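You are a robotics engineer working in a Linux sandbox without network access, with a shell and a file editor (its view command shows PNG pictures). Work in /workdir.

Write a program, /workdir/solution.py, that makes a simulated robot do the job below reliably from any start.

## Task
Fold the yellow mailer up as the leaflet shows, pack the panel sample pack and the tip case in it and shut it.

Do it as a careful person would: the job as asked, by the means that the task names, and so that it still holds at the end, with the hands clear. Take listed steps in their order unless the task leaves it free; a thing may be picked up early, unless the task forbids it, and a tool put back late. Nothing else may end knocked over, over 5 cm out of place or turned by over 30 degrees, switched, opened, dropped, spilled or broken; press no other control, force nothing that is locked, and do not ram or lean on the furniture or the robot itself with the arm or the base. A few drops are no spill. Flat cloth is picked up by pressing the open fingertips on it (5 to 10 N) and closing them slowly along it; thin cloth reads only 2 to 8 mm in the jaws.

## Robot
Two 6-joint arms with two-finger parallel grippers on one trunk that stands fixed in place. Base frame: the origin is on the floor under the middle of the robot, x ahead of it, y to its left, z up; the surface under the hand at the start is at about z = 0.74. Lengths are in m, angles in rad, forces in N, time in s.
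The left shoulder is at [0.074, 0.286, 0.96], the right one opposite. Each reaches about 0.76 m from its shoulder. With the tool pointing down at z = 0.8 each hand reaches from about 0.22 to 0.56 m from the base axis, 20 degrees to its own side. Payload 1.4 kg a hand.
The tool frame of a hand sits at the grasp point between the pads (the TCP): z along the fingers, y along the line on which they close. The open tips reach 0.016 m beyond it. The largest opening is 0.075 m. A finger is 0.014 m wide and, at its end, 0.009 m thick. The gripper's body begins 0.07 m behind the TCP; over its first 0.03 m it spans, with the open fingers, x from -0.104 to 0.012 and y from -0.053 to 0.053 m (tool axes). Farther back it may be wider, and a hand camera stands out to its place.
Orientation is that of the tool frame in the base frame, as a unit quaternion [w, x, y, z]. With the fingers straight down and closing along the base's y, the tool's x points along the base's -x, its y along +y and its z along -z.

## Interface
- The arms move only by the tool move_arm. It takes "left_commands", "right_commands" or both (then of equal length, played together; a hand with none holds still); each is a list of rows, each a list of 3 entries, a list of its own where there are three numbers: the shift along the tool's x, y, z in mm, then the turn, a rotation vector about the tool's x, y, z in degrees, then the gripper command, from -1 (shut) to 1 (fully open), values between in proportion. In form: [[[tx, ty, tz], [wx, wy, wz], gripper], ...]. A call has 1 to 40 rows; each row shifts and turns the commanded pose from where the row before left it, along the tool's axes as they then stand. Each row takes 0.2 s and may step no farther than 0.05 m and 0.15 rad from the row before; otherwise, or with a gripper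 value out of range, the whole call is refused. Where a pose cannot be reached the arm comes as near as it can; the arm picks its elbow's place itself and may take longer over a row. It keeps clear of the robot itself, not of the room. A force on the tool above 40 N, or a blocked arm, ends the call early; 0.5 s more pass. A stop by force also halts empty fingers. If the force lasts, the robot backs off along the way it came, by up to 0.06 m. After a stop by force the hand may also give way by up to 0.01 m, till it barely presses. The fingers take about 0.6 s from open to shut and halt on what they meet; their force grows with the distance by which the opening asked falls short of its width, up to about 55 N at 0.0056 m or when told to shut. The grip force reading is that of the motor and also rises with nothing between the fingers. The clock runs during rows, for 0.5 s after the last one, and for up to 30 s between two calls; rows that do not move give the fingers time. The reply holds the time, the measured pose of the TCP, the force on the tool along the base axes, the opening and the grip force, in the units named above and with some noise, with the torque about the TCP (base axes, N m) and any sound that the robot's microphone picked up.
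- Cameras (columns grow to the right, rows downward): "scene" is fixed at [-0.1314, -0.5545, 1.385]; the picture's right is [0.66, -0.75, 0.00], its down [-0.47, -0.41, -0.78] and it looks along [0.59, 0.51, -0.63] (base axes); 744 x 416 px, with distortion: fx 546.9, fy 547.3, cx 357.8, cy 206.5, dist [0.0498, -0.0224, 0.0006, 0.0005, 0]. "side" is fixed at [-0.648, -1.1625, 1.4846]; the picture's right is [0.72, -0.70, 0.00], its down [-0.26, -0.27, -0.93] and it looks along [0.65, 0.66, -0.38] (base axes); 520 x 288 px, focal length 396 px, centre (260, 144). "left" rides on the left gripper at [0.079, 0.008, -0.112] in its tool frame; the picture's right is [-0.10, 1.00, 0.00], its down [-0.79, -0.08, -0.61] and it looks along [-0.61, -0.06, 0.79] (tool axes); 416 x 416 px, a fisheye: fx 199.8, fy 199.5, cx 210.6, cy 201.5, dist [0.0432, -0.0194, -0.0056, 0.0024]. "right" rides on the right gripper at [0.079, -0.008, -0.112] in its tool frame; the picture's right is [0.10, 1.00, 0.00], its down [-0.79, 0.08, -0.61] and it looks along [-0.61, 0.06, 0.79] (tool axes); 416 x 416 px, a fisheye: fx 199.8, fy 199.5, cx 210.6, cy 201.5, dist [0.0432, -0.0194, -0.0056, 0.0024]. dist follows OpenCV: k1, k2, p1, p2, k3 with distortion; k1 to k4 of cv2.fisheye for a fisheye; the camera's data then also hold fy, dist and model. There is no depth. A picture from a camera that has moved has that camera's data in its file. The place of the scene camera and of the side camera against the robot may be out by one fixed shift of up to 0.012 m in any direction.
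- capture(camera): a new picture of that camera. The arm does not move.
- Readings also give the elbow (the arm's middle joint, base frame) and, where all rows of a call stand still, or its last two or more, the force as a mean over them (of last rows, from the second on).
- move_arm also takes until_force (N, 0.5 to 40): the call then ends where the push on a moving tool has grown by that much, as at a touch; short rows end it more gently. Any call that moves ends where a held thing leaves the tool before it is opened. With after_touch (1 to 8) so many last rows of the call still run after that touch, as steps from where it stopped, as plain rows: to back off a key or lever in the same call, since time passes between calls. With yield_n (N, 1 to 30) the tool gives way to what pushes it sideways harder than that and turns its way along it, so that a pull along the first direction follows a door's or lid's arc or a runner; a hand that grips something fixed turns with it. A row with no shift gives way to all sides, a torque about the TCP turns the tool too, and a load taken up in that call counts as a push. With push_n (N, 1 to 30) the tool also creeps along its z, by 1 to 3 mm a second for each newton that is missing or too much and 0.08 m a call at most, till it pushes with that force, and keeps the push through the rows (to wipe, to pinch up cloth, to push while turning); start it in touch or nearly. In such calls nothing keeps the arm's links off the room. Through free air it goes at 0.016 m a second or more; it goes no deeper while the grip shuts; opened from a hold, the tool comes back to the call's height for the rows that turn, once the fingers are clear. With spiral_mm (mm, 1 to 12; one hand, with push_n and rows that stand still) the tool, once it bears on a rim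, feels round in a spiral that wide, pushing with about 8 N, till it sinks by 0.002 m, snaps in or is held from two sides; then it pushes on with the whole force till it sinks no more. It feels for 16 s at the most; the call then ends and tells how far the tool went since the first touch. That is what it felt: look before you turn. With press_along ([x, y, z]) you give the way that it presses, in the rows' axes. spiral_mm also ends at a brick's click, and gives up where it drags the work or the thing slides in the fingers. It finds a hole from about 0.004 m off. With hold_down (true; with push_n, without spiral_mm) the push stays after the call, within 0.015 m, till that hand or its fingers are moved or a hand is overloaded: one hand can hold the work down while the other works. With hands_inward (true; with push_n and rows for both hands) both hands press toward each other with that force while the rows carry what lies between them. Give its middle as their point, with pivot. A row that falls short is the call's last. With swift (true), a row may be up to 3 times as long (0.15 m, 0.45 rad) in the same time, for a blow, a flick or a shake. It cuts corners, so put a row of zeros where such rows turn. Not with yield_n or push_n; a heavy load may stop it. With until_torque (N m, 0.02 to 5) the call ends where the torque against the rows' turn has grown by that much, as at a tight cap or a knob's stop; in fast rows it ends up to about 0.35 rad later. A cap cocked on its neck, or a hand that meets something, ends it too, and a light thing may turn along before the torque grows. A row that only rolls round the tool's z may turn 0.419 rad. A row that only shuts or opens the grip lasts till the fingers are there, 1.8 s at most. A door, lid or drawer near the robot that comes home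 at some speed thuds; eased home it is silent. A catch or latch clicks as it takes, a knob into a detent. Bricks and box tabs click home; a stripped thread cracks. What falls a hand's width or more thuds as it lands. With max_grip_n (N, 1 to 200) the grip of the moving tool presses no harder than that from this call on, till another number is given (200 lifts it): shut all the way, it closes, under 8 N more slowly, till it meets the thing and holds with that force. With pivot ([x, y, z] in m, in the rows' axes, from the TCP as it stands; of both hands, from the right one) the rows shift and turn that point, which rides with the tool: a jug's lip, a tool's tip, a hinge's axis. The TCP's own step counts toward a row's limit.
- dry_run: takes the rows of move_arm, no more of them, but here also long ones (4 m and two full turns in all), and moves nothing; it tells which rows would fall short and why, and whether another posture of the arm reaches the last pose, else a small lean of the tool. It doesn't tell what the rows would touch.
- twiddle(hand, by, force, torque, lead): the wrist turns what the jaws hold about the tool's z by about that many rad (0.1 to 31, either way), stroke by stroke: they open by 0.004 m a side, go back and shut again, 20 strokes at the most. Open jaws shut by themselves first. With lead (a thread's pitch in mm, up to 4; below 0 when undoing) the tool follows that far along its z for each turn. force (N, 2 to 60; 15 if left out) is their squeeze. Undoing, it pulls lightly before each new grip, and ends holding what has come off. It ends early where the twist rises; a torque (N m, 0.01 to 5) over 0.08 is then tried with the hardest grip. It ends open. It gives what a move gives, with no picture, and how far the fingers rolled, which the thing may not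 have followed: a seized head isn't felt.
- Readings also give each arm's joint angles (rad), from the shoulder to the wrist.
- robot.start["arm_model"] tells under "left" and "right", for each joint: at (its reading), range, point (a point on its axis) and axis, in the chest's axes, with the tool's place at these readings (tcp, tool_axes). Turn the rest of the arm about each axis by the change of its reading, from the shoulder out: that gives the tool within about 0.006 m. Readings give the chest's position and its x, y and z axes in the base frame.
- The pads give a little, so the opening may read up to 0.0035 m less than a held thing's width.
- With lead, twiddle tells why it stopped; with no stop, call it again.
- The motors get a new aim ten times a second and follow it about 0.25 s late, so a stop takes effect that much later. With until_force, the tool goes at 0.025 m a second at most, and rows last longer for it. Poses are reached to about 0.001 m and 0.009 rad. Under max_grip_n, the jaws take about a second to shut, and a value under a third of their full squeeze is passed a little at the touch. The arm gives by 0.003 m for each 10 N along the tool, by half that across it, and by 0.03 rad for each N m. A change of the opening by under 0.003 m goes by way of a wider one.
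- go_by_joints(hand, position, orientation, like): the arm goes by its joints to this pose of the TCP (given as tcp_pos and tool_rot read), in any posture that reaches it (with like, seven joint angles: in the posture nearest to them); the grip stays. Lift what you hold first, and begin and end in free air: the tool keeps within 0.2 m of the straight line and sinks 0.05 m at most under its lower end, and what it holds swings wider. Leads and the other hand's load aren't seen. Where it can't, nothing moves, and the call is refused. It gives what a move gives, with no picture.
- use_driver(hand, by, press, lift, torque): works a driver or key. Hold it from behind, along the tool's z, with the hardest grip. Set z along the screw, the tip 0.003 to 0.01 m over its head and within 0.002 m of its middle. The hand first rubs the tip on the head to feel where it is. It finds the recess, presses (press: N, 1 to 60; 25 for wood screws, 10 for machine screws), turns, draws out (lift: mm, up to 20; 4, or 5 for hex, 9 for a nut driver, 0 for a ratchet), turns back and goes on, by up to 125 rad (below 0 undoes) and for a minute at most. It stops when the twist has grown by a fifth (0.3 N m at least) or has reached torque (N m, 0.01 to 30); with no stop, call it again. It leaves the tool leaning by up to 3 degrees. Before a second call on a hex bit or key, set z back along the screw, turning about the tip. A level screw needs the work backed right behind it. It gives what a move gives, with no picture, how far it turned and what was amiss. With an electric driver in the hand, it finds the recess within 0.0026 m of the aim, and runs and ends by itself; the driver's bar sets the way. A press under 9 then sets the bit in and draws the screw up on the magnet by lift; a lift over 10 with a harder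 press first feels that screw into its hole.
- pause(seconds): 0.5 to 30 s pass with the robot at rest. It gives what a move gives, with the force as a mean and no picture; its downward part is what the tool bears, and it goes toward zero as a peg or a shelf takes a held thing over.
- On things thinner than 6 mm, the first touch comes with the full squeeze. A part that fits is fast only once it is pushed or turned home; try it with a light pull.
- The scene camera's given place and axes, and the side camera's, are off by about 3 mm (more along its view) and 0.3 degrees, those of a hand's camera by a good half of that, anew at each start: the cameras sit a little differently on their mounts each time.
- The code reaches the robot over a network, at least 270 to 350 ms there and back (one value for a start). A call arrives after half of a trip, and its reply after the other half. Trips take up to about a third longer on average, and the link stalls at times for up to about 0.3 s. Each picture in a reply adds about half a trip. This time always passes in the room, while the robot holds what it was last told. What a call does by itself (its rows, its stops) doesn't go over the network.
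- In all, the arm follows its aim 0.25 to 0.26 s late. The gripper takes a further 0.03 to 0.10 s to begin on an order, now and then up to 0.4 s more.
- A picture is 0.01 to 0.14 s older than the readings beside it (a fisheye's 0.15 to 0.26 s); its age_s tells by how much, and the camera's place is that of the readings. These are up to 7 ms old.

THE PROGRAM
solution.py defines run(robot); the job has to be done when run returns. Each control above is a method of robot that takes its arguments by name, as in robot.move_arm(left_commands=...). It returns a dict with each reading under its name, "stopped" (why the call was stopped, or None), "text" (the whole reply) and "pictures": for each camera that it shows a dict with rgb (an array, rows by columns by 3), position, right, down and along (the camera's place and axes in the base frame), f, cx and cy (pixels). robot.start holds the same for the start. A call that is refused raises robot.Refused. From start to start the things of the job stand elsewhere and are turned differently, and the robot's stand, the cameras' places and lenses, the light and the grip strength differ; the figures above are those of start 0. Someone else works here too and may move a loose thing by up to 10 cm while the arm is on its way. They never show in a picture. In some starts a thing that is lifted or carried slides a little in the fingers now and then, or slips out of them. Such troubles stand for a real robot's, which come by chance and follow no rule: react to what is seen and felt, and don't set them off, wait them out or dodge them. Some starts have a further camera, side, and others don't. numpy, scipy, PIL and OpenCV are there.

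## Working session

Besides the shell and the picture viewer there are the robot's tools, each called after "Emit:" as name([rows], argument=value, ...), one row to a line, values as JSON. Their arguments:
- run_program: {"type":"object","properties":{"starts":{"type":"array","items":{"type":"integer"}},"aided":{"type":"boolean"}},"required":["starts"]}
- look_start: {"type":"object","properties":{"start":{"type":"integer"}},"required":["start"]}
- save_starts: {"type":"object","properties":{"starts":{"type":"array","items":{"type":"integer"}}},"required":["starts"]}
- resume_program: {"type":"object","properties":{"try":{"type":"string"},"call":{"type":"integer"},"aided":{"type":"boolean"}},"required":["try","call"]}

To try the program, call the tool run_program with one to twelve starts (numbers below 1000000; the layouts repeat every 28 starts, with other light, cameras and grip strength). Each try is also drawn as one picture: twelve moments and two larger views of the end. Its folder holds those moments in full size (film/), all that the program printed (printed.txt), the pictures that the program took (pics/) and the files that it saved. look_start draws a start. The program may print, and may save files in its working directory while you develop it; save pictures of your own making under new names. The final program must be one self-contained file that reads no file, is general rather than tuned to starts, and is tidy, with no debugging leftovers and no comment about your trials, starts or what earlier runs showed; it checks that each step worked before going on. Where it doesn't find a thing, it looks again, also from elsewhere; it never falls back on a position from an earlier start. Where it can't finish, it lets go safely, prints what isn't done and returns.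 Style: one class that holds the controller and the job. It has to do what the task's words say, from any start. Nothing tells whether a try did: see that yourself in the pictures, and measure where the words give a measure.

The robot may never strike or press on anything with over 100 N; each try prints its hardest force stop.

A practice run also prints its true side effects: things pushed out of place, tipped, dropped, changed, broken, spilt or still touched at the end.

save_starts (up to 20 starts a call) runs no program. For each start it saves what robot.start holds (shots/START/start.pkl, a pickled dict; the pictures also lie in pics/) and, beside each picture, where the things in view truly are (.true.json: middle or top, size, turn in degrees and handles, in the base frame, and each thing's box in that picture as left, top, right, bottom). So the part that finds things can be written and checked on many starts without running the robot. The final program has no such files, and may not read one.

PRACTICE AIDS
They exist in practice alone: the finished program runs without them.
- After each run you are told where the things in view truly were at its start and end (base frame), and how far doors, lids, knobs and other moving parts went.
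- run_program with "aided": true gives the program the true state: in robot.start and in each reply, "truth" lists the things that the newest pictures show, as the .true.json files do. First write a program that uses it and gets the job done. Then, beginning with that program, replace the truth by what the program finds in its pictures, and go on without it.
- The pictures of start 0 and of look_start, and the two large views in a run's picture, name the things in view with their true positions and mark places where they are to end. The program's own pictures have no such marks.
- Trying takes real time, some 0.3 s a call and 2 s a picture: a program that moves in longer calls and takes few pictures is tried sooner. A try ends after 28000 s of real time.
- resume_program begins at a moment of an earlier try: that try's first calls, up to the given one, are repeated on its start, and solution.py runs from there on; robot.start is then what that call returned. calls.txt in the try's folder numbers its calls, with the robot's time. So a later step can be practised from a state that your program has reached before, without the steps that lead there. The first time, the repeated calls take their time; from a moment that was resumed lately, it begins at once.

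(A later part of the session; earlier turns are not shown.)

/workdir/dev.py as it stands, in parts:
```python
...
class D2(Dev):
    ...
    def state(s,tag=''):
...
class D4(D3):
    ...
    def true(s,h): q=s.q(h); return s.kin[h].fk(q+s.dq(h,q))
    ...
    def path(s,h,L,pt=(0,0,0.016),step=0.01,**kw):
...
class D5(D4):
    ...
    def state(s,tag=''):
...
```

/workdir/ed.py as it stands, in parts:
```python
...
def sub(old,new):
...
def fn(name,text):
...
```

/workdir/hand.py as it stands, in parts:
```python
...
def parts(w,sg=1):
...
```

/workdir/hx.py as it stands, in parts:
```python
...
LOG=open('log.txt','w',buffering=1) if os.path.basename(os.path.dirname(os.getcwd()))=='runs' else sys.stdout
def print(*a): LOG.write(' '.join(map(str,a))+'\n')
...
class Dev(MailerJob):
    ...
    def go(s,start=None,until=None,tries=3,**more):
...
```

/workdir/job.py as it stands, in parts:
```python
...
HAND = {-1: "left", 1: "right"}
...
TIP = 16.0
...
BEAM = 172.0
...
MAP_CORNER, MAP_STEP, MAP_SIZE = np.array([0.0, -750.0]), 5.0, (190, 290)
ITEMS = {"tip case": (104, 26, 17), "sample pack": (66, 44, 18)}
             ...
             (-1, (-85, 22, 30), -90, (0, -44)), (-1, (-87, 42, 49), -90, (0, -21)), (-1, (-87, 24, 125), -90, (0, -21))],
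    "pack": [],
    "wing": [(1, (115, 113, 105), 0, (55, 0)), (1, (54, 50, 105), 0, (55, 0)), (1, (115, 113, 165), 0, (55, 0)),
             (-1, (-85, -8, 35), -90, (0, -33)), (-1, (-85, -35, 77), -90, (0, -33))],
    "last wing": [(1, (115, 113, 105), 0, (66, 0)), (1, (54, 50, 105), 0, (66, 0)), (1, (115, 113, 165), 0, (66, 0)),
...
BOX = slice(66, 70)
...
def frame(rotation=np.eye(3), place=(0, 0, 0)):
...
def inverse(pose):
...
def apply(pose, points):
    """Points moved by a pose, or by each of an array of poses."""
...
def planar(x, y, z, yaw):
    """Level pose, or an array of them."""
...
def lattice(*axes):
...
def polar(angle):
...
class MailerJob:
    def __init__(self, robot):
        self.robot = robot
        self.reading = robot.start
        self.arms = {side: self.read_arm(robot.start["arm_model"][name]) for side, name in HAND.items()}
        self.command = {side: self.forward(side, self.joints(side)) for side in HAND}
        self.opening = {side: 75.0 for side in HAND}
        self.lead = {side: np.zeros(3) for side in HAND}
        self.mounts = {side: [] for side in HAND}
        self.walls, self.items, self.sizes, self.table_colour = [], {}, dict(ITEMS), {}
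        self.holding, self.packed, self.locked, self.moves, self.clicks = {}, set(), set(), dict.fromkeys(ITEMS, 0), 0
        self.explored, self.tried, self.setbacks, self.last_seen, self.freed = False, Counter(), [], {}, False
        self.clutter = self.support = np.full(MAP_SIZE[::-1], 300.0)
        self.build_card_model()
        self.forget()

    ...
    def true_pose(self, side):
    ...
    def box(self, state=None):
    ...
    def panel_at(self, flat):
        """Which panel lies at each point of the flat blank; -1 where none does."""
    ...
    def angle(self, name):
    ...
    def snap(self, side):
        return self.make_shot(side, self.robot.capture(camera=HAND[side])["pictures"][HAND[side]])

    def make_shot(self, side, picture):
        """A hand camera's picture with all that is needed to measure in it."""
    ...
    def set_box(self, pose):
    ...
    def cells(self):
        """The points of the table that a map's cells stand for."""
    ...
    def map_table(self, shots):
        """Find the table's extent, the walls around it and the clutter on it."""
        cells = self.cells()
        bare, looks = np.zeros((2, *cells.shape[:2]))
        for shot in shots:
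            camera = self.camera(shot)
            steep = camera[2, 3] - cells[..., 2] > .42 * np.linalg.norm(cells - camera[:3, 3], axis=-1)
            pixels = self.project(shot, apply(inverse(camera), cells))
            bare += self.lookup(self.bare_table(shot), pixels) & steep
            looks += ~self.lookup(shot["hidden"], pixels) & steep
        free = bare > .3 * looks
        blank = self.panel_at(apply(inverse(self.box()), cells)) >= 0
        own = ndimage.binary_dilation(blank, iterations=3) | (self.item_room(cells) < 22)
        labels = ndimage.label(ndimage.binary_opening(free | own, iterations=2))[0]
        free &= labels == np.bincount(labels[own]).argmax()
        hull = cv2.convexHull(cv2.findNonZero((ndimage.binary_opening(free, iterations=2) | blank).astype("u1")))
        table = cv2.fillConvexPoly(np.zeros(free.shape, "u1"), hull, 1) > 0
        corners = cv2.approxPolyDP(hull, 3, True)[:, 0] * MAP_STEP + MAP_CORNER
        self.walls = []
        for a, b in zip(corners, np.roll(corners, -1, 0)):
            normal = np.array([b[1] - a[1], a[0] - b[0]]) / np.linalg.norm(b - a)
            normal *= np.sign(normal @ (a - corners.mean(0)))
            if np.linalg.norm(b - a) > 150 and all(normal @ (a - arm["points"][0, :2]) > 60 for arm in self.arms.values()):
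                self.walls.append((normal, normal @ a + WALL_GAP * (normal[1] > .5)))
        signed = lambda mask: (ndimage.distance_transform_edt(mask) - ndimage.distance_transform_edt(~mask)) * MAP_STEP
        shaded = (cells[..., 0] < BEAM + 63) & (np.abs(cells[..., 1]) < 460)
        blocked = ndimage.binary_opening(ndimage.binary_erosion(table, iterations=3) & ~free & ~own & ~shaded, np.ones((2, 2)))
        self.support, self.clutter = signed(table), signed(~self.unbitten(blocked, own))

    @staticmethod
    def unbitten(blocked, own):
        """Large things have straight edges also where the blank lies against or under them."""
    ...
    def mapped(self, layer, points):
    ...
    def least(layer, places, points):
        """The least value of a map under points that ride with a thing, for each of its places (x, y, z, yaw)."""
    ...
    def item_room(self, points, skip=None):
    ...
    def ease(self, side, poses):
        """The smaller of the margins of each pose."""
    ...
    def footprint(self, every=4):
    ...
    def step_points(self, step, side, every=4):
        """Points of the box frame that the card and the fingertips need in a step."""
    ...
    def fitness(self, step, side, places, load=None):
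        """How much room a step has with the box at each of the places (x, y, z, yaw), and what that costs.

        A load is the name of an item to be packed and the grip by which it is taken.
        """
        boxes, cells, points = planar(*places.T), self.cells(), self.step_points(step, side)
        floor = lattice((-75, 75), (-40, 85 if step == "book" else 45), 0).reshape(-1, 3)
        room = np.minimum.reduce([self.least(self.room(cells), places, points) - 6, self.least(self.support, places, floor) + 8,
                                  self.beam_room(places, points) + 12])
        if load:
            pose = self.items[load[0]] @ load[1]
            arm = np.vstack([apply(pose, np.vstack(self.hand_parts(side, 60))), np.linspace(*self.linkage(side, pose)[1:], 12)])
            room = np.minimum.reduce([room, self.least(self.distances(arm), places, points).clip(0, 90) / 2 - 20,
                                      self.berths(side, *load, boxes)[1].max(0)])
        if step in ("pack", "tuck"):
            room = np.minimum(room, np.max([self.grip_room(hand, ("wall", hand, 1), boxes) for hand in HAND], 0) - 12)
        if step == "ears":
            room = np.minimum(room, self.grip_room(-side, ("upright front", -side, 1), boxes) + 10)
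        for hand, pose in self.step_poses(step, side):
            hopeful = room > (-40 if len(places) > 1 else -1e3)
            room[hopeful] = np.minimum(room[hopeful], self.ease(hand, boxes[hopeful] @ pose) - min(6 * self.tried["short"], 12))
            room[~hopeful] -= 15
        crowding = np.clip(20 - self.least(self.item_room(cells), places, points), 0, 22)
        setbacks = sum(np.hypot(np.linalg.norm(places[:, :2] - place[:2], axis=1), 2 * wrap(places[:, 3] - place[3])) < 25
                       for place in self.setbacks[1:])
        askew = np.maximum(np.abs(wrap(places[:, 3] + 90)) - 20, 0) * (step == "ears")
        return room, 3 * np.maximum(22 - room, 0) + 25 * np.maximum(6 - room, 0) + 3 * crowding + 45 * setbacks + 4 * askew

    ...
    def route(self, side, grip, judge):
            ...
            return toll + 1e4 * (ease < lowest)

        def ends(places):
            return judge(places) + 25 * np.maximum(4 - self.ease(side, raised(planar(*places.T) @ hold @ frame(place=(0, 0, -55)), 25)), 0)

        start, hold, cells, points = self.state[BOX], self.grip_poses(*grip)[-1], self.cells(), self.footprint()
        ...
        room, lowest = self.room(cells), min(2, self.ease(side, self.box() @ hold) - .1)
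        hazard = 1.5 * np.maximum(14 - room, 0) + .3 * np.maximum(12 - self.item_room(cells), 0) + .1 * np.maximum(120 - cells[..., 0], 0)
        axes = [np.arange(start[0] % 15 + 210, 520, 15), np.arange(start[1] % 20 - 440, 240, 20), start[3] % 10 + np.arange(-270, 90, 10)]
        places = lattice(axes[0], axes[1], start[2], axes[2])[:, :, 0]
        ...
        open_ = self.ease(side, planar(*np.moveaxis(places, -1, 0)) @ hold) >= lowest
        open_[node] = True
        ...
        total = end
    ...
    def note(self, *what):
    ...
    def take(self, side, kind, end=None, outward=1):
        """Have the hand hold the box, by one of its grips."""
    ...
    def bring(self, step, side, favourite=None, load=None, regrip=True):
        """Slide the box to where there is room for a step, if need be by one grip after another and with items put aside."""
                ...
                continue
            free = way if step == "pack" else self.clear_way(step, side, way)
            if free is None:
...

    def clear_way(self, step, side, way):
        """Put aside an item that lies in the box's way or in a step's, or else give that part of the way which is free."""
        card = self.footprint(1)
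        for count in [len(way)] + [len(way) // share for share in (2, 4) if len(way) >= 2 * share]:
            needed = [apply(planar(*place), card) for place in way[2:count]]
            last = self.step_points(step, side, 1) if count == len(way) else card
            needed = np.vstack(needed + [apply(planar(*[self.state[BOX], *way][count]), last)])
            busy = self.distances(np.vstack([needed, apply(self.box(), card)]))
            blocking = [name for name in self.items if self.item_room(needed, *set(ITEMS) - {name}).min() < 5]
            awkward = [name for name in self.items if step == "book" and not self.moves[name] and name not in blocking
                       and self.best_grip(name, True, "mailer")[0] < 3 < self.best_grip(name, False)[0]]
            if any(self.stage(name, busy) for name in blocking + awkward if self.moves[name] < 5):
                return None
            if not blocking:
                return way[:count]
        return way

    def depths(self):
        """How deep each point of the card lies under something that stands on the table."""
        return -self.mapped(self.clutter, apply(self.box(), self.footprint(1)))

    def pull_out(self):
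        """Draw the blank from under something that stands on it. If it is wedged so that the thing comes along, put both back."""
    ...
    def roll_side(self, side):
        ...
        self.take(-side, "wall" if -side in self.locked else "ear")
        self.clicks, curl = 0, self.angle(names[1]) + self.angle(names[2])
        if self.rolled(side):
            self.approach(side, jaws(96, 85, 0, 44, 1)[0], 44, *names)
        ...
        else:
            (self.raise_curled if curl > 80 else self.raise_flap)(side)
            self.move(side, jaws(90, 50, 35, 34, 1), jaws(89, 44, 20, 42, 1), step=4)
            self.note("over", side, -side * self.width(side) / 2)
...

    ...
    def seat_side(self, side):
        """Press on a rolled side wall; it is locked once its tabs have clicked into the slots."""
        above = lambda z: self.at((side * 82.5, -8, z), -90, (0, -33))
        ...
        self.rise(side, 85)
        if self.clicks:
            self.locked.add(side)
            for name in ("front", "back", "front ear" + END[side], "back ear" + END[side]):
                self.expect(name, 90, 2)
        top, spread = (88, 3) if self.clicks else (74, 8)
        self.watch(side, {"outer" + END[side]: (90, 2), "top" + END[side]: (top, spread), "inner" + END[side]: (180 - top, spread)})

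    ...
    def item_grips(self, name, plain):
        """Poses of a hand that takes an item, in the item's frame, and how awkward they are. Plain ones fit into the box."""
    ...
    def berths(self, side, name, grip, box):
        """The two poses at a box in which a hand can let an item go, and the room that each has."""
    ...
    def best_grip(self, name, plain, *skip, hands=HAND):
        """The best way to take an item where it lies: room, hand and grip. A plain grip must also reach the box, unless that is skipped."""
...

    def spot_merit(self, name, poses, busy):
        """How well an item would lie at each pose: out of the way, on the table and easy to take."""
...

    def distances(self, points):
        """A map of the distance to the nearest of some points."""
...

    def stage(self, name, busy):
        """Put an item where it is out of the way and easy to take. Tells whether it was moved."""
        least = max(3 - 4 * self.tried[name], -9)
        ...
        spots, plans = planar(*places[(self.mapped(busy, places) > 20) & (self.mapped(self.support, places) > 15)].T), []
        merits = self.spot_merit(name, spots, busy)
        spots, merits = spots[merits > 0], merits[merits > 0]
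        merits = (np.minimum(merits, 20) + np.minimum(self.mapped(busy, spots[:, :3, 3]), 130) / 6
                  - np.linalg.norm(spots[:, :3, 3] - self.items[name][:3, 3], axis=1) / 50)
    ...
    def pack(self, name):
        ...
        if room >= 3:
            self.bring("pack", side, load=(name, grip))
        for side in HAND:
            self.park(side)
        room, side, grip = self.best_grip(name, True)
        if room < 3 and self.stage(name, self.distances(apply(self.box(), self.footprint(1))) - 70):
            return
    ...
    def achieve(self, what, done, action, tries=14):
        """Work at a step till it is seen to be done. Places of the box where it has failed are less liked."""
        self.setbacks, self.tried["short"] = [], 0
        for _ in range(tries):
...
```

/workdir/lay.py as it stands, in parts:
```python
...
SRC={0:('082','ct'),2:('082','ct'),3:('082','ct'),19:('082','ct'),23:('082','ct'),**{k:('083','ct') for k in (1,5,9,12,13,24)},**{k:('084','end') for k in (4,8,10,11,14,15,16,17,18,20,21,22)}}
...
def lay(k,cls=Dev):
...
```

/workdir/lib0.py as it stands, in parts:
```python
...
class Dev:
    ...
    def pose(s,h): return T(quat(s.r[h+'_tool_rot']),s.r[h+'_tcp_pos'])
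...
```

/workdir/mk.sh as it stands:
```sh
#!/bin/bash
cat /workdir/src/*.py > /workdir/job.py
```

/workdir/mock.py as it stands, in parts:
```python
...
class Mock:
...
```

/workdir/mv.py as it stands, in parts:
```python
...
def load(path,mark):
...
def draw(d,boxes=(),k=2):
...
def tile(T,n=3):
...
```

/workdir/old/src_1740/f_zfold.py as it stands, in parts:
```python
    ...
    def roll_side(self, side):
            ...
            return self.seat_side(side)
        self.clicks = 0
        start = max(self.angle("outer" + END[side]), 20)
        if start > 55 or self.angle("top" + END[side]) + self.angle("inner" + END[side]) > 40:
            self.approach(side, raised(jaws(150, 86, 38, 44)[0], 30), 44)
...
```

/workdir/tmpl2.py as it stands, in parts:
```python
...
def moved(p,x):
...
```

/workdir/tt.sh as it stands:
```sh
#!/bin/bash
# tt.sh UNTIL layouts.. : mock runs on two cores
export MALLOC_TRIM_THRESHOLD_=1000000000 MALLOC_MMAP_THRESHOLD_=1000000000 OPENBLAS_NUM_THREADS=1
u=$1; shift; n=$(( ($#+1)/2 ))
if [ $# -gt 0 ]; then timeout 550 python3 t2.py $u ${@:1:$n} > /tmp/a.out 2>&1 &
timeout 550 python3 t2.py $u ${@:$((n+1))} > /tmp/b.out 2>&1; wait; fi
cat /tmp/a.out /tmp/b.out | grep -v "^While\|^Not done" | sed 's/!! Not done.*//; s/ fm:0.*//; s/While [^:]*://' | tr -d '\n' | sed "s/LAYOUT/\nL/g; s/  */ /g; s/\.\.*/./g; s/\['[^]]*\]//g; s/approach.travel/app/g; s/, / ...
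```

```bash
cd /workdir && cat mock.py lay.py | cut -c1-260; sed -n 60,140p hx.py | cut -c1-260
```

```text
"dry run of the whole job with perfect moves: mock.py RUNDIR MARK [start] [until]"
from hx import *
from dg import why
class Mock:
    def __init__(s,d): s.d=d; s.n=0; s.things={}; s.ang={}; s.pose={k:d.forward(k,d.joints(k)) for k in HAND}
    def move_arm(s,left_commands=None,right_commands=None,**kw):
        d=s.d; side=-1 if left_commands else 1; r=dict(d.reading); r['stopped']=None; r['text']='click'; r={k:v for k,v in r.items() if 'reach' not in k}; s.n+=1; worst=0
        q=d.joints(side); s.pose[side]=d.command[side]
        rows=left_commands or right_commands
        for t,w,g in rows:
            assert np.linalg.norm(t)<=50 and np.radians(np.linalg.norm(w))<=.15,(t,w)
        P=[d.command[side]]
        for t,w,g in rows[:0:-1]: P.append(P[-1]@inverse(frame(turn(np.radians(w)),t)))
        e=d.ease(side,np.array([d.corrected(side,q,d.weight_torques(side,q),d.state) for q in d.postures(side,np.array(P[::2]))])); by=[f.name for f in traceback.extract_stack()[-7:-2] if f.name not in('move','play','act','achieve','take','stay','push')]
        if e.min()<(-6 if 'travel' not in by else -25) and (by,round(e.min()/4))!=getattr(s,'said',0): s.said=by,round(e.min()/4); q=d.postures(side,P[::2][e.argmin()]); print(' [%d %s %s@%s]'%(side,'/'.join(by[-2:]),why(d,side,d.corrected(side,q,d.weight_torq
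        q,miss=d.posture(side,d.command[side],0)
        if miss>2: r['text']+='row %d: x short by %.3f m and 0 rad'%(len(rows),miss/1000); print('  short',side,round(miss),traceback.extract_stack()[-4].name,why(d,side,d.command[side]))
        full=np.array(r[HAND[side]+'_joint angles'],float); full[JOINTS]=q; r[HAND[side]+'_joint angles']=full
        st=[f for f in traceback.extract_stack()]; names=[f.name for f in st]
        h=d.holding.get(side,(None,))[0]; w=2.7
        if h=='wall' or 'grip_astride' in names and d.locked: w=9
        if 'lever_front' in names: w=55
        if 'fold_wing' in names and h is None and 'take' not in names: w=5
        if 'pick' in names: w=ITEMS[s.item][1]
        if h in ITEMS: w=ITEMS[h][1]
        r[HAND[side]+'_gripper_width']=max(d.opening[side],w)/1000; return r
    def pause(s,seconds): return s.d.reading
class M(Dev):
    def look(s,side,t=()): return 0
    def overlook(s,first=1): [s.let_go(k) for k in HAND]; r=[round(s.vantage(k,215,(0,45,-45))[1]) for k in HAND]; max(r)<0 and print('overlook',r)
    def lever_front(s,*a): super().lever_front(*a); s.state[FOLD+1]+=6
    def sight_item(s,side,name): return 0
    def pick(s,name,*a): s.robot.item=name; super().pick(name,*a)
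    def nudge(s,pose,points,normals,middle,gyration,worth,height=0):
        side=super().nudge(pose,points,normals,middle,gyration,worth,height)
        tip=apply(inverse(pose)@s.true_pose(side),(0,0,TIP)); i=np.linalg.norm((points-46*normals-tip)[:,:2],axis=1).argmin()
        push,arm=-48*normals[i],points[i]-middle; spin=np.cross(arm,push)[2]/(gyration**2+arm@arm); end=pose@planar(*(points[i]+push),np.degrees(spin))@planar(*-points[i],0)
        print('    nudge',side,'item' if height else 'box',points[i][:2].round(),round(worth(pose[None])[0]),round(worth(end[None])[0]))
        if height: s.items[[k for k,v in s.items.items() if v is pose][0]]=end
        else: s.set_box(end)
        return side
    def note(s,tag='',side=None,*a):
        if tag.startswith(('lack','pushed')): LOG.write('<%s>'%tag)
        elif not side and (os.environ.get('V') or tag.startswith('room') and float(tag[:tag.index('[')].split()[-1])<4): print('   ',tag)
    hist=[]
    def mark(s,n):
        LOG.write(n+' ' if n[-1].isdigit() or os.environ.get('V') else '.')
        if n in ('rfw','fbw','ffw','flfe','frfe','rlw','ptc','psp','ftf','flw','sl','end'): s.hist.append((s.state.copy(),dict(s.items)))
    def tell(s,*a): pass
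    def save(s): pass
    def carry(s,side,way): LOG.write('c%s '%END[side]); super().carry(side,way)
if __name__=='__main__':
    m=pickle.load(open(f'runs/{sys.argv[1]}/marks.pkl','rb'))[sys.argv[2]]; d=M.__new__(M); d.__dict__.update(dict(locked=set(),moves=dict.fromkeys(ITEMS,0),clicks=0,holding={},packed=set(),explored=True,sizes=dict(ITEMS))); d.__dict__.update(m['d']); d.build_
    d.go(*sys.argv[3:])
    from mv import draw,tile
    T=[]
    for st,it in d.hist: d.state,d.items=st,it; T.append(draw(d))
    tile(T[:12],4)
from mv import *
SRC={0:('082','ct'),2:('082','ct'),3:('082','ct'),19:('082','ct'),23:('082','ct'),**{k:('083','ct') for k in (1,5,9,12,13,24)},**{k:('084','end') for k in (4,8,10,11,14,15,16,17,18,20,21,22)}}
SRC.update({k:('085','rfw') for k in (0,1,2,4,9,19,21,23,24)})
SRC.update({k:('089','rfw') for k in (0,1,2,3,4,5,8,9,13,19,21,23)})
try: SRC.update(eval(open('/workdir/src.txt').read()))
except FileNotFoundError: pass
def fix(d,k):
    if SRC[k][0]<'090':
        cells=d.cells(); own=ndimage.binary_dilation(d.panel_at(apply(inverse(d.box()),cells))>=0,iterations=4)
        m=~d.unbitten((d.clutter<0)&~((cells[...,0]<235)&(np.abs(cells[...,1])<460)),own); d.clutter=(ndimage.distance_transform_edt(m)-ndimage.distance_transform_edt(~m))*MAP_STEP
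        d.walls=[(n,o+26*(n[1]>.5)) for n,o in d.walls]
    d.tried=Counter(); d.setbacks=[]; d.last_seen={}; return d
def lay(k,cls=Dev):
    f=open(f'/workdir/runs/{SRC[k][0][:3]}_start{SRC[k][2] if len(SRC[k])>2 else k}/marks.pkl','rb'); m={}
    while SRC[k][1] not in m: m=pickle.load(f)
    m=m[SRC[k][1]]; d=cls.__new__(cls); d.__dict__.update(dict(locked=set(),moves=dict.fromkeys(ITEMS,0),clicks=0,holding={},packed=set(),explored=True,sizes=dict(ITEMS))); d.__dict__.update(m['d'])
    d.clutter=d.clutter.astype(float); d.support=d.support.astype(float); d.build_card_model(); return fix(d,k)
if __name__=='__main__':
    T=[]
    for k in sorted(SRC):
        d=lay(k); im=draw(d)[60:,100:-20]; im=np.ascontiguousarray(im); cv2.putText(im,str(k),(5,20),0,.7,(255,255,255),2); T.append(cv2.resize(im,None,fx=.72,fy=.72,interpolation=cv2.INTER_AREA))
    tile(T,5)
        s.robot.d=s
        s.build_card_model()
    def core(s): return {k:v for k,v in s.__dict__.items() if k not in ('robot','shots','marks','panel_map','oracle','quiet')}
    def mark(s,name):
        d=s.core(); d['reading']={k:v for k,v in s.reading.items() if k!='pictures'}
        d['clutter']=d['clutter'].astype('f2'); d['support']=d['support'].astype('f2'); d['mounts']={k:v[-8:] for k,v in d['mounts'].items()}
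        with open('marks.pkl','ab') as f: pickle.dump({name:dict(d=d,n=s.robot.n,ang=s.robot.ang,things=s.robot.things)},f)
        print(f'== {name} call {s.robot.n} t {s.reading["t"]:.0f} cpu {time.process_time():.0f} wall {time.time()-T0:.0f}'+(f' rss {resource.getrusage(0).ru_maxrss>>10}' if name=='end' else ''))
    def save(s): pass
    def make_shot(s,side,p):
        with open('shots.pkl','ab') as f: pickle.dump(dict(side=side,p=p,reading={k:v for k,v in s.reading.items() if k not in('pictures','truth')},state=s.state.copy(),cov=s.cov.copy(),ang=dict(s.robot.ang),fresh=set(s.robot.fresh),things=dict(s.robot.things)
        return super().make_shot(side,p)
    def truebox(s):
        t=s.robot.things['yellow mailer']; return np.array([t['centre'][0]*1000,t['centre'][1]*1000,740,t['yaw']])
    def tell(s,tag='',side=None,across=0):
        o=f'{tag} #{s.robot.n}'
        if side:
            z=(inverse(s.box())@s.true_pose(side))[:3,2]; f=lambda v:','.join('%.0f'%(x+0.) for x in np.round(v)+0.)
            o+=f" {f(s.where(side,across))} ln{f(np.degrees(np.arctan2(-z[:2],-z[2])))} F{f(s.box()[:3,:3].T@np.array(s.reading[HAND[side]+'_ft_force']))}"
        if 'yellow mailer' in s.robot.things:
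            b=s.truebox(); d=b-s.state[BOX]-s.gauge; d[3]=wrap(d[3]); d[:2]=s.box()[:2,:2].T@d[:2]; tl=s.robot.things['yellow mailer']['tilt']
            if np.abs(d[[0,1,3]]).max()>2.5 or tl>1: o+=' dB%.0f,%.0f,%.0f'%tuple(d[[0,1,3]])+(f' tilt{tl}' if tl>1 else '')
            o+=' '+' '.join(f'{SH(k).replace(" ","")}={v:.0f}' for k,v in s.robot.ang.items() if abs(v-getattr(s,'told',{}).get(k,0))>=2)
            s.told={k:v if abs(v-getattr(s,'told',{}).get(k,0))>=2 else getattr(s,'told',{}).get(k,0) for k,v in s.robot.ang.items()}
        print(o)
    def note(s,tag='',side=None,across=0):
        if side: tag+=' w%.1f g%.0f'%(s.width(side),s.reading[HAND[side]+'_grasp_force'])
        if side and not s.quiet and tag.split()[0] not in s.hush: s.robot.capture(camera='scene')
        s.tell(tag,side,across)
    def match(s,shot,touched=()):
        w=super().match(shot,touched)
        if 'truth' in s.robot.start or s.robot.things:
            fresh=s.robot.fresh; e=' '.join(f'{SH(k).replace(" ","")}{s.angle(k):.0f}/{v:.0f}' for k,v in s.robot.ang.items() if k in fresh and abs(v-s.angle(k))>6)
            b=s.truebox()-s.state[BOX]-s.gauge; b[3]=wrap(b[3]); big=np.abs(b[[0,1,3]]).max()>6
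            if e or big or w>.05: print(f'   see#{s.robot.n} {traceback.extract_stack()[-4].name} wrong{w:.2f} {s.why if w>.05 or big else ""} {e}',b[[0,1,3]].round() if big else '')
        elif w>.05: print(f'   see#{s.robot.n} wrong{w:.2f} {s.why}')
        return w
    def look(s,side,touched=()):
        if not s.oracle: return super().look(side,touched)
        s.snap(side); s.truth(); return 0
    def truth(s):
        "set the estimate from the truth"
        s.robot.capture(camera='scene'); b=s.truebox()-s.gauge; b[3]=s.state[BOX][3]+wrap(b[3]-s.state[BOX][3])
        for i,sp in ((0,.7),(1,.7),(3,.5)): s.loosen(BOX.start+i,sp,b[i])
        for n,a in s.robot.ang.items(): s.expect(n,a,1)
    def explore(s):
        super().explore()
        if 'yellow mailer' in s.robot.things:
            s.robot.capture(camera='scene'); s.gauge=s.truebox()-s.state[BOX]; s.gauge[3]=wrap(s.gauge[3]); print('gauge',s.gauge,'box',s.state[BOX],{k:v[:2,3] for k,v in s.items.items()})
    def achieve(s,what,done,action,tries=None):
        key=''.join(w[0] for w in what.split() if w!='the')+{'left':'','right':''}.get('','')
        if s.past:
            if key==s.past: s.past=None
            else: return True
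        s.mark(key); c=[0]
        def act():
            c[0]+=1
            if time.time()-T0>s.cap: raise TimeoutError
            if c[0]>1: s.mark(key+str(c[0]))
            action(); s.tell(' end')
        ok=super().achieve(what,done,act,s.tries.get(key,s.tries['']))
        s.summary+=f' {key}:{c[0]}'
        return ok and key!=s.until
    def go(s,start=None,until=None,tries=3,**more):
        s.past=start and start.rstrip('0123456789'); s.until=until; s.tries={'':tries,'rfw':12,**more}; s.summary=''
        try: s.run()
        except TimeoutError: builtins.print('cap')
        except Exception: builtins.print(traceback.format_exc()[-600:]); print(traceback.format_exc())
        finally: s.mark('end'); s.save(); builtins.print(s.summary)
```

```bash
cd /workdir && cat src.txt; echo; python3 - <<'P'
import json,glob,os
seen={}
for d in glob.glob('shots/*'):
    try: k=int(os.path.basename(d))
    except: continue
    for f in glob.glob(d+'/**/*.true.json',recursive=True):
        j=json.load(open(f)); j=j['things'] if isinstance(j,dict) and 'things' in j else j
        for t in j:
            c=t.get('centre') or t.get('top') or t.get('middle')
            if c and 'mailer' not in t['name'] and c[0]<.26 and .7<c[2]<.8: seen.setdefault(k%28,{})[t['name']]=(round(c[0]*1000),round(c[1]*1000))
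for k in sorted(seen): print(k,seen[k])
P
```

```text
{**{k:('090','rfw') for k in (23,9,12)},**{k:('091','rfw') for k in (3,4,1,26,21,17,22,24,6,10,11,14)}}

24 {'brake nut': (223, -407)}
```

```bash
cd /workdir && cat > e_.py <<'P'
from ed import *
# 1: clicks
sub('''        self.clicks, curl = 0, self.angle(names[1]) + self.angle(names[2])
''','''        curl = self.angle(names[1]) + self.angle(names[2])
''')
sub('''            (self.raise_curled if curl > 80 else self.raise_flap)(side)
''','''            self.clicks = 0
            (self.raise_curled if curl > 80 else self.raise_flap)(side)
''')
sub('''"""Press on a rolled side wall; it is locked once its tabs have clicked into the slots."""''',
    '''"""Press on a rolled side wall; it is locked once its tabs have clicked into the slots, or once it stays down press after press."""''')
sub('''        if self.clicks:
            self.locked.add(side)
''','''        self.tried["seat", side] += 1
        if self.clicks or self.tried["seat", side] > 10:
            self.locked.add(side)
''')
sub('''top, spread = (88, 3) if self.clicks else (74, 8)''','''self.clicks, (top, spread) = 0, (88, 3) if side in self.locked else (74, 8)''')
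sub('''        return self.make_shot(side, self.robot.capture(camera=HAND[side])["pictures"][HAND[side]])''',
'''        reply = self.robot.capture(camera=HAND[side])
        self.clicks += reply.get("text", "").count("click")
        return self.make_shot(side, reply["pictures"][HAND[side]])''')
# 2: items in the way
fn('clear_way','''    def clear_way(self, step, side, way):
        """Put aside an item that lies in the box's way or in a step's, or else give that part of the way which is free.

        Gives None where the way has to be planned anew.
        """
        card, counts = self.footprint(1), [len(way)] + [len(way) // share for share in (2, 4) if len(way) >= 2 * share]
        for count, anywhere in [(count, False) for count in counts] + [(count, True) for count in counts]:
            needed = [apply(planar(*place), card) for place in way[2:count]]
            last = self.step_points(step, side, 1) if count == len(way) else card
            needed = np.vstack(needed + [apply(planar(*[self.state[BOX], *way][count]), last)])
            busy = self.distances(np.vstack([needed, apply(self.box(), card)]))
            blocking = [name for name in self.items if self.item_room(needed, *set(ITEMS) - {name}).min() < 5]
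            awkward = [name for name in self.items if step == "book" and self.moves[name] < 3 and name not in blocking and not anywhere
                       and self.best_grip(name, True, "mailer")[0] < 3 < self.best_grip(name, False)[0]]
            if any(self.stage(name, busy, anywhere) for name in blocking + awkward if self.moves[name] < 7):
                return None
            if not blocking:
                return way[:count]
        self.tried["crowded"] += 1
        self.note("pushed %s %d" % (blocking, self.tried["crowded"]))
        return way if self.tried["crowded"] > 1 else None
''')
sub('''    def stage(self, name, busy):
        """Put an item where it is out of the way and easy to take. Tells whether it was moved."""''',
'''    def stage(self, name, busy, anywhere=False):
        """Put an item where it is out of the way and, unless anywhere will do, easy to take. Tells whether it was moved."""''')
sub('''        merits = self.spot_merit(name, spots, busy)
        spots, merits = spots[merits > 0], merits[merits > 0]
        merits = (np.minimum(merits, 20) +''','''        free, easy = self.spot_merits(name, spots, busy)
        fit = (free > 0) & (easy > -70 * anywhere)
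        spots, merits = spots[fit], np.minimum(free, easy)[fit]
        merits = (np.minimum(merits, 20) +''')
fn('spot_merit','''    def spot_merits(self, name, poses, busy):
        """How well an item would lie at each pose: how far out of the way and on the table, and how easy to take."""
        outline = apply(poses, lattice(np.linspace(-.5, .5, 6), (-.5, .5), 0).reshape(-1, 3) * self.sizes[name])
        free = np.minimum.reduce([self.mapped(busy, outline) - 15, self.mapped(self.support, outline) - 5,
                                  self.room(outline) - 8, self.item_room(outline, name) - 22, (outline[..., 0] - BEAM) / 2]).min(-1)
        easy, likely = free.copy(), free > 0
        reach = [self.ease(side, poses[likely] @ grip) for side in HAND for grip in self.item_grips(name, True)[0]]
        easy[likely] = 2 * np.max(reach, 0) - 16
        return free, easy
''')
sub('''        hazard = 1.5 * np.maximum(14 - room, 0) + .3 * np.maximum(12 - self.item_room(cells), 0) + .1 * np.maximum(120 - cells[..., 0], 0)
''','''        hazard = (1.5 * np.maximum(14 - room, 0) + (3 if self.tried["crowded"] else .3) * np.maximum(12 - self.item_room(cells), 0)
                  + .1 * np.maximum(120 - cells[..., 0], 0) + .5 * np.clip(10 - self.unseen, 0, 30))
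''')
sub('''        crowding = np.clip(20 - self.least(self.item_room(cells), places, points), 0, 22)
''','''        crowding = np.clip(20 - self.least(self.item_room(cells), places, points), 0, 22) * (4 if self.tried["crowded"] else 1)
''')
sub('''self.setbacks, self.tried["short"] = [], 0''','''self.setbacks, self.tried["short"], self.tried["crowded"] = [], 0, 0''')
# 3: the box out of the way of an awkward item
sub('''    "pack": [],
''','''    "pack": [],
    "aside": [],
''')
sub('''            room = np.minimum.reduce([room, self.least(self.distances(arm), places, points).clip(0, 90) / 2 - 20,
                                      self.berths(side, *load, boxes)[1].max(0)])
        if step in ("pack", "tuck"):''','''            room = np.minimum(room, self.least(self.distances(arm), places, points).clip(0, 90) / 2 - 20)
        if step == "pack":
            room = np.minimum(room, self.berths(side, *load, boxes)[1].max(0))
        if step in ("pack", "aside", "tuck"):''')
sub('''A load is the name of an item to be packed and the grip by which it is taken.''','''A load is the name of an item to be picked up and the grip by which it is taken.''')
sub('''free = way if step == "pack" else self.clear_way(step, side, way)''','''free = way if load else self.clear_way(step, side, way)''')
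sub('''            self.bring("pack", side, load=(name, grip))
''','''            self.bring("pack", side, load=(name, grip))
        elif self.best_grip(name, False)[0] < 6:
            _, side, grip = self.best_grip(name, False, "mailer")
            self.bring("aside", side, load=(name, grip))
''')
# 4: what the shadow may hide
sub('''        self.support, self.clutter = signed(table), signed(~self.unbitten(blocked, own))
''','''        self.support, self.clutter = signed(table), signed(~self.unbitten(blocked, own))
        self.unseen = signed(~ndimage.binary_opening(shaded & ~free & ~own & (cells[..., 1] < -330), iterations=2))
''')
sub('''"""Find the table's extent, the walls around it and the clutter on it."""''','''"""Find the table's extent, the walls around it, the clutter on it, and where the shadow of the beam's end may hide some."""''')
sub('''self.clutter = self.support = np.full''','''self.clutter = self.support = self.unseen = np.full''')
P
python3 e_.py; grep -n "spot_merit" src/*.py; python3 - <<'P'
import re
s=open('lay.py').read()
s=s.replace("    d.tried=Counter();","    if 'unseen' not in d.__dict__:\n        c=d.cells(); m=~((c[...,0]<200)&(c[...,1]<-330)&(c[...,1]>-460)&~ndimage.binary_dilation(d.panel_at(apply(inverse(d.box()),c))>=0,iterations=3)); d.unseen=(ndimage.distance_transform_edt(m)-ndimage.distance_transform_edt(~m))*MAP_STEP*1.+300*int(os.environ.get('NOU',0))\n    d.tried=Counter();")
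open('lay.py','w').write(s)
open('src.txt','w').write("{**{k:('090','rfw') for k in (23,9,12)},**{k:('091','rfw') for k in (3,4,1,26,21,17,22,24,6,10,11,14)},27:('093','rfw',55),2:('093','rfw',30),18:('093','rfw',46),20:('093','rfw',48),26:('093','rfw',54),23:('093','rfw',51),25:('097','rfw',81)}")
P
cat mv.py | cut -c1-240; ls runs/093_start55 runs/093_start48 runs/097_start81
```

```text
src/g_pack.py:32:    def spot_merits(self, name, poses, busy):
src/g_pack.py:133:        free, easy = self.spot_merits(name, spots, busy)
"map views: mv.py RUN mark"
from hx import *
def load(path,mark):
    m=marks(path)[mark]; d=Dev.__new__(Dev); d.sizes=dict(ITEMS); d.__dict__.update(copy.deepcopy(m['d'])); d.build_card_model(); d.m=m; d.robot=types.SimpleNamespace(ang=m['ang'],things=m['things'],n=m['n']); return d
def draw(d,boxes=(),k=2):
    im=np.zeros(d.clutter.shape+(3,),'u1'); im[d.support>0]=(90,120,100); im[d.clutter<0]=(200,200,200); im=cv2.resize(im,None,fx=k,fy=k,interpolation=0)
    px=lambda q:np.int32(((np.asarray(q)[...,:2]-MAP_CORNER)/MAP_STEP+.5)*k)
    for n,o in d.walls: t=np.array([-n[1],n[0]]); cv2.line(im,px(n*o+t*2000),px(n*o-t*2000),(255,0,255))
    for nm,P in d.items.items(): cv2.fillPoly(im,[px(apply(P,np.array([(1,1,0),(-1,1,0),(-1,-1,0),(1,-1,0)])*ITEMS[nm]/2))],(255,0,0) if nm[0]=='t' else (0,0,255))
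    for st,col in ((d.state,(255,220,0)),*boxes):
        F=d.panel_frames(st)
        for i,pn in enumerate(PANELS.values()): cv2.polylines(im,[px(apply(d.box(st)@F[i],np.c_[pn[3],np.zeros(len(pn[3]))]))],True,col)
    cv2.line(im,px((165,-440)),px((165,440)),(0,255,255))
    return np.ascontiguousarray(im.transpose(1,0,2)[::-1,::-1])
def tile(T,n=3):
    while len(T)%n: T.append(T[0]*0)
    cv2.imwrite('v/a.png',np.vstack([np.hstack(T[i:i+n]) for i in range(0,len(T),n)])[...,::-1])
if __name__=='__main__':
    T=[]
    for mark in sys.argv[2:]:
      for p in sorted(glob.glob(f'runs/{sys.argv[1]}*')):
        d=load(p,mark); T.append(draw(d)); o=p[5:]+' '+mark
        for nm,P in d.items.items():
            t=d.m['things']['tip case' if nm[0]=='t' else 'panel sample pack']; g=getattr(d,'gauge',np.zeros(4))
            o+=f" {nm} {P[:2,3]+g[:2]-np.array(t['centre'][:2])*1000} {(np.degrees(np.arctan2(P[1,0],P[0,0]))-t['yaw']+90)%180-90:.0f}"
        print(o,[(round(np.degrees(np.arctan2(n[1],n[0]))),round(v)) for n,v in d.walls])
    tile(T)
runs/093_start48:
calls.txt
film
film.png
log.txt
marks.pkl
pics
printed.txt
shots.pkl
solution.py

runs/093_start55:
calls.txt
film
film.png
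log.txt
marks.pkl
pics
printed.txt
shots.pkl
solution.py

runs/097_start81:
calls.txt
film
film.png
log.txt
marks.pkl
pics
printed.txt
shots.pkl
solution.py
```

```bash
cd /workdir && cat > t3x.py <<'P'
from mock import *
from lay import lay,SRC
class X(M):
    def sight_item(s,side,name):
        if s.seed and not s.done_ and traceback.extract_stack()[-2].name=='pick':
            s.done_=1; r=np.random.default_rng(s.seed)
            for _ in range(500):
                P=frame(place=np.r_[polar(r.uniform(0,360))*r.uniform(45,100),0])@s.items[name]@planar(0,0,0,r.uniform(-30,30))
                o=apply(P,lattice(np.linspace(-.5,.5,6),(-.5,.5),0).reshape(-1,3)*s.sizes[name])
                if min(s.mapped(s.support,o).min()+5,s.room(o).min(),s.item_room(o,name).min()-5,s.mapped(s.distances(apply(s.box(),s.footprint(1))),o).min()-5)>0:
                    s.items[name]=P; LOG.write('{moved %s %s}'%(name[0],P[:2,3].round())); return 60
        return 0
    def nudge(s,pose,points,normals,middle,gyration,worth,height=0,item=None):
        side=MailerJob.nudge(s,pose,points,normals,middle,gyration,worth,height,item)
        tip=apply(inverse(pose)@s.true_pose(side),(0,0,TIP)); i=np.linalg.norm((points-46*normals-tip)[:,:2],axis=1).argmin()
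        push,arm=-48*normals[i],points[i]-middle; spin=np.cross(arm,push)[2]/(gyration**2+arm@arm); end=pose@planar(*(points[i]+push),np.degrees(spin))@planar(*-points[i],0)
        LOG.write('{nudge %s}'%(item or 'box'))
        if item: s.items[item]=end
        else: s.set_box(end)
        return side
    def note(s,tag='',side=None,*a):
        if tag.startswith('stage'): LOG.write('{%s}'%tag)
        super().note(tag,side,*a)
    def carry(s,side,way):
        pts=np.vstack([apply(planar(*p),s.footprint(1)) for p in way]); pts=pts[pts[:,2]<s.state[BOX][2]+20]
        for n,c in s.parts.items():
            dd=np.linalg.norm(pts[:,:2]-c,axis=1).min()
            if dd<30: LOG.write('(NEAR %s %.0f)'%(n,dd))
        if s.item_room(pts).min()<0: LOG.write('(OVER item)')
        super().carry(side,way)
for a in sys.argv[2:]:
    k,seed=(list(map(int,a.split(':')))+[0])[:2]
    d=lay(k,X); d.robot=Mock(d); d.hist=[]; d.seed=seed; d.done_=0
    d.parts={27:{'card':(191,-424),'nut':(117,-371)},24:{'nut':(223,-407)}}.get(k,{})
    print('\nLAYOUT',a); d.go(None,sys.argv[1],tries=8)
P
sed 's/t2.py/t3x.py/g' tt.sh > tx.sh; chmod +x tx.sh; W=900 ./tx.sh frfe 27 2:1 2:2 24 18:1 2:3
```

```text
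L 27.rfw2 .{nudge box}{stage tip case 48 [545. 60.]}(NEAR card 16)(NEAR nut 11)c- {stage sample pack 24 [440. 165.]}{stage sample pack 26 [ 305. -480.]}c+ c+ c+ .c+ [-1 fold_ear/push_ear room:-10@[-99,36,38]].c- .
L 2:1.{nudge box}rfw2 {nudge box}rfw3 {nudge box}rfw4 rfw5 .{stage tip case 37 [ 245. -480.]}{moved t [397. -34.]}!! the tip case has moved.fbw2 {stage tip case 36 [ 245. -480.]}{stage sample pack 19 [395. 45.]}{stage sample pack 18 [440. 30.]}c+ c+ .c+ .c- <pushed  1>c- {stage sample pack 43 [ 560. -270.]}<lack 20><lack 25>c- .
L 2:2.{nudge box}rfw2 {nudge box}rfw3 {nudge box}rfw4 rfw5 .{stage tip case 37 [ 245. -480.]}{moved t [399. -24.]}!! the tip case has moved.fbw2 {stage tip case 36 [ 245. -480.]}{stage sample pack 19 [395. 45.]}{stage sample pack 18 [440. 30.]}c+ c+ .c+ .c- <pushed  1>c- {stage sample pack 43 [ 560. -270.]}<lack 20><lack 25>c- .
L 24.rfw2 .{stage tip case 36 [ 410. -480.]}c+ c+ .c+ .c- .
L 18:1.{nudge box}rfw2 rfw3 .{stage sample pack 38 [ 245. -480.]}{moved s [501. 108.]}!! the sample pack has moved.fbw2 {stage tip case 32 [ 290. -450.]}{stage sample pack 19 [440. 105.]}c+ c+ .c+ .c+ {stage sample pack 37 [ 575. -135.]}<lack 18>c- .
L 2:3.{nudge box}rfw2 {nudge box}rfw3 {nudge box}rfw4 rfw5 .{stage tip case 37 [ 245. -480.]}{moved t [413. -29.]}!! the tip case has moved.fbw2 {stage tip case 36 [ 245. -480.]}{stage sample pack 19 [395. 45.]}{stage sample pack 18 [440. 30.]}c+ c+ .c+ .c- <pushed  1>c- {stage sample pack 43 [ 560. -270.]}<lack 20><lack 25>c- .
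```

```bash
cd /workdir && cat > t4x.py <<'P'
from mock import *
from lay import lay
from mv import draw,tile
exec(open('t3x.py').read().split('for a in sys.argv')[0].split('SRC\n')[1])
T=[]
class Y(X):
    def carry(s,side,way):
        B=[]
        for p in way[::max(1,len(way)//4)]+[way[-1]]:
            st=s.state.copy(); st[BOX]=p; B.append((st,(0,255,0)))
        c=s.clutter; s.clutter=np.minimum(c,s.unseen); T.append(draw(s,B,3)); s.clutter=c
        print(side,s.holding,s.state[BOX],np.array(way)[:,[0,1,3]].round().astype(int).tolist()); super().carry(side,way)
d=lay(27,Y); d.robot=Mock(d); d.hist=[]; d.seed=0; d.parts={'card':(191,-424),'nut':(117,-371)}; T.append(draw(d,(),3)); print(d.state[BOX])
d.go(None,'fbw',tries=8); tile(T[:4],2)
P
OPENBLAS_NUM_THREADS=1 python3 t4x.py | cut -c1-700; grep -n "room\|nudged\|placed" runs/093_start55/log.txt | head -12 | cut -c1-200
```

```text
[ 224.7 -141.8  741.9 -167.9]
..rfw2 ..{nudge box}{stage tip case 48 [545.  60.]}-1 {-1: ('low front', -1, -1)} [ 225.2 -161.   741.9 -179.3] [[240, -141, -189], [255, -121, -199], [282, -101, -203]]
(NEAR card 16)(NEAR nut 11)c- {stage sample pack 24 [440. 165.]}{stage sample pack 26 [ 305. -480.]}1 {1: ('front', -1, -1)} [ 282.2 -101.   741.9 -203.3] [[297, -101, -193], [312, -101, -183], [327, -101, -173], [342, -81, -163], [327, -61, -153], [327, -61, -143], [312, -61, -133], [327, -61, -123], [342, -41, -113], [342, -61, -103], [338, -86, -99]]
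c+ 1 {1: ('front', -1, -1)} [338.1 -85.8 741.9 -99.3] [[330, -76, -96]]
c+ 1 {1: ('front', 1, 1)} [330.6 -75.6 741.9 -96.4] [[346, -76, -96], [361, -96, -86]]
c+ !! Not done: folding the back wall, folding the front wall, folding the left back ear, folding the left front ear, folding the right back ear, folding the right front ear, rolling the right wall, rolling the left wall, packing the tip case, packing the sample pack, folding the right wing, folding the tuck flap, folding the left wing, shutting the lid
Not done: folding the back wall, folding the front wall, folding the left back ear, foldin
. fm:0 rfw:2 fb:0 fbw:1
26:nudged w0.1 g37 #120 -101,141,0 ln10,12 F-5,-6,6 dB1,6,-4 
27:nudged w0.0 g45 #131 -100,136,1 ln10,13 F-6,-7,8 dB0,4,-3 
30:  STOP#143 stopped in row 5 (left hand): the held thing left the tool; the commanded pose is now the measured one {stage/pick [-357, -68, 48] bend0.77 own27 room105 arm305}
36:placed w2.6 g28 #171 -62,-75,23 ln-1,-42 F6,-1,5 
48:placed w2.2 g60 #246 -57,-54,22 ln0,-1 F0,1,1 dB1,1,0 tilt5 F=84
49:room book 7 [ 328. -103.  742.  -97.] #246 dB1,1,0 tilt5 
51:  STOP#257 stopped in row 1 (right hand): the held thing left the tool; the commanded pose is now the measured one {crease_back/grip_front [48, -52, 17] bend2.09 own47 room68 arm336}
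66:placed w2.4 g59 #289 49,-54,26 ln8,-1 F0,-3,3 dB-3,-2,0 tilt7 
68:placed w2.3 g59 #292 49,-53,25 ln8,1 F-1,-1,3 dB-2,-2,-0 tilt7 F=84
69:room front 24 [ 363. -107.  742.  -90.] #292 dB-2,-2,-0 tilt7 
73:room front 34 [ 369. -105.  742.  -87.] #297 dB-4,-0,-0 
80:placed w2.3 g60 #329 36,-56,25 ln27,-6 F0,-1,4 dB-4,-0,-1 
```

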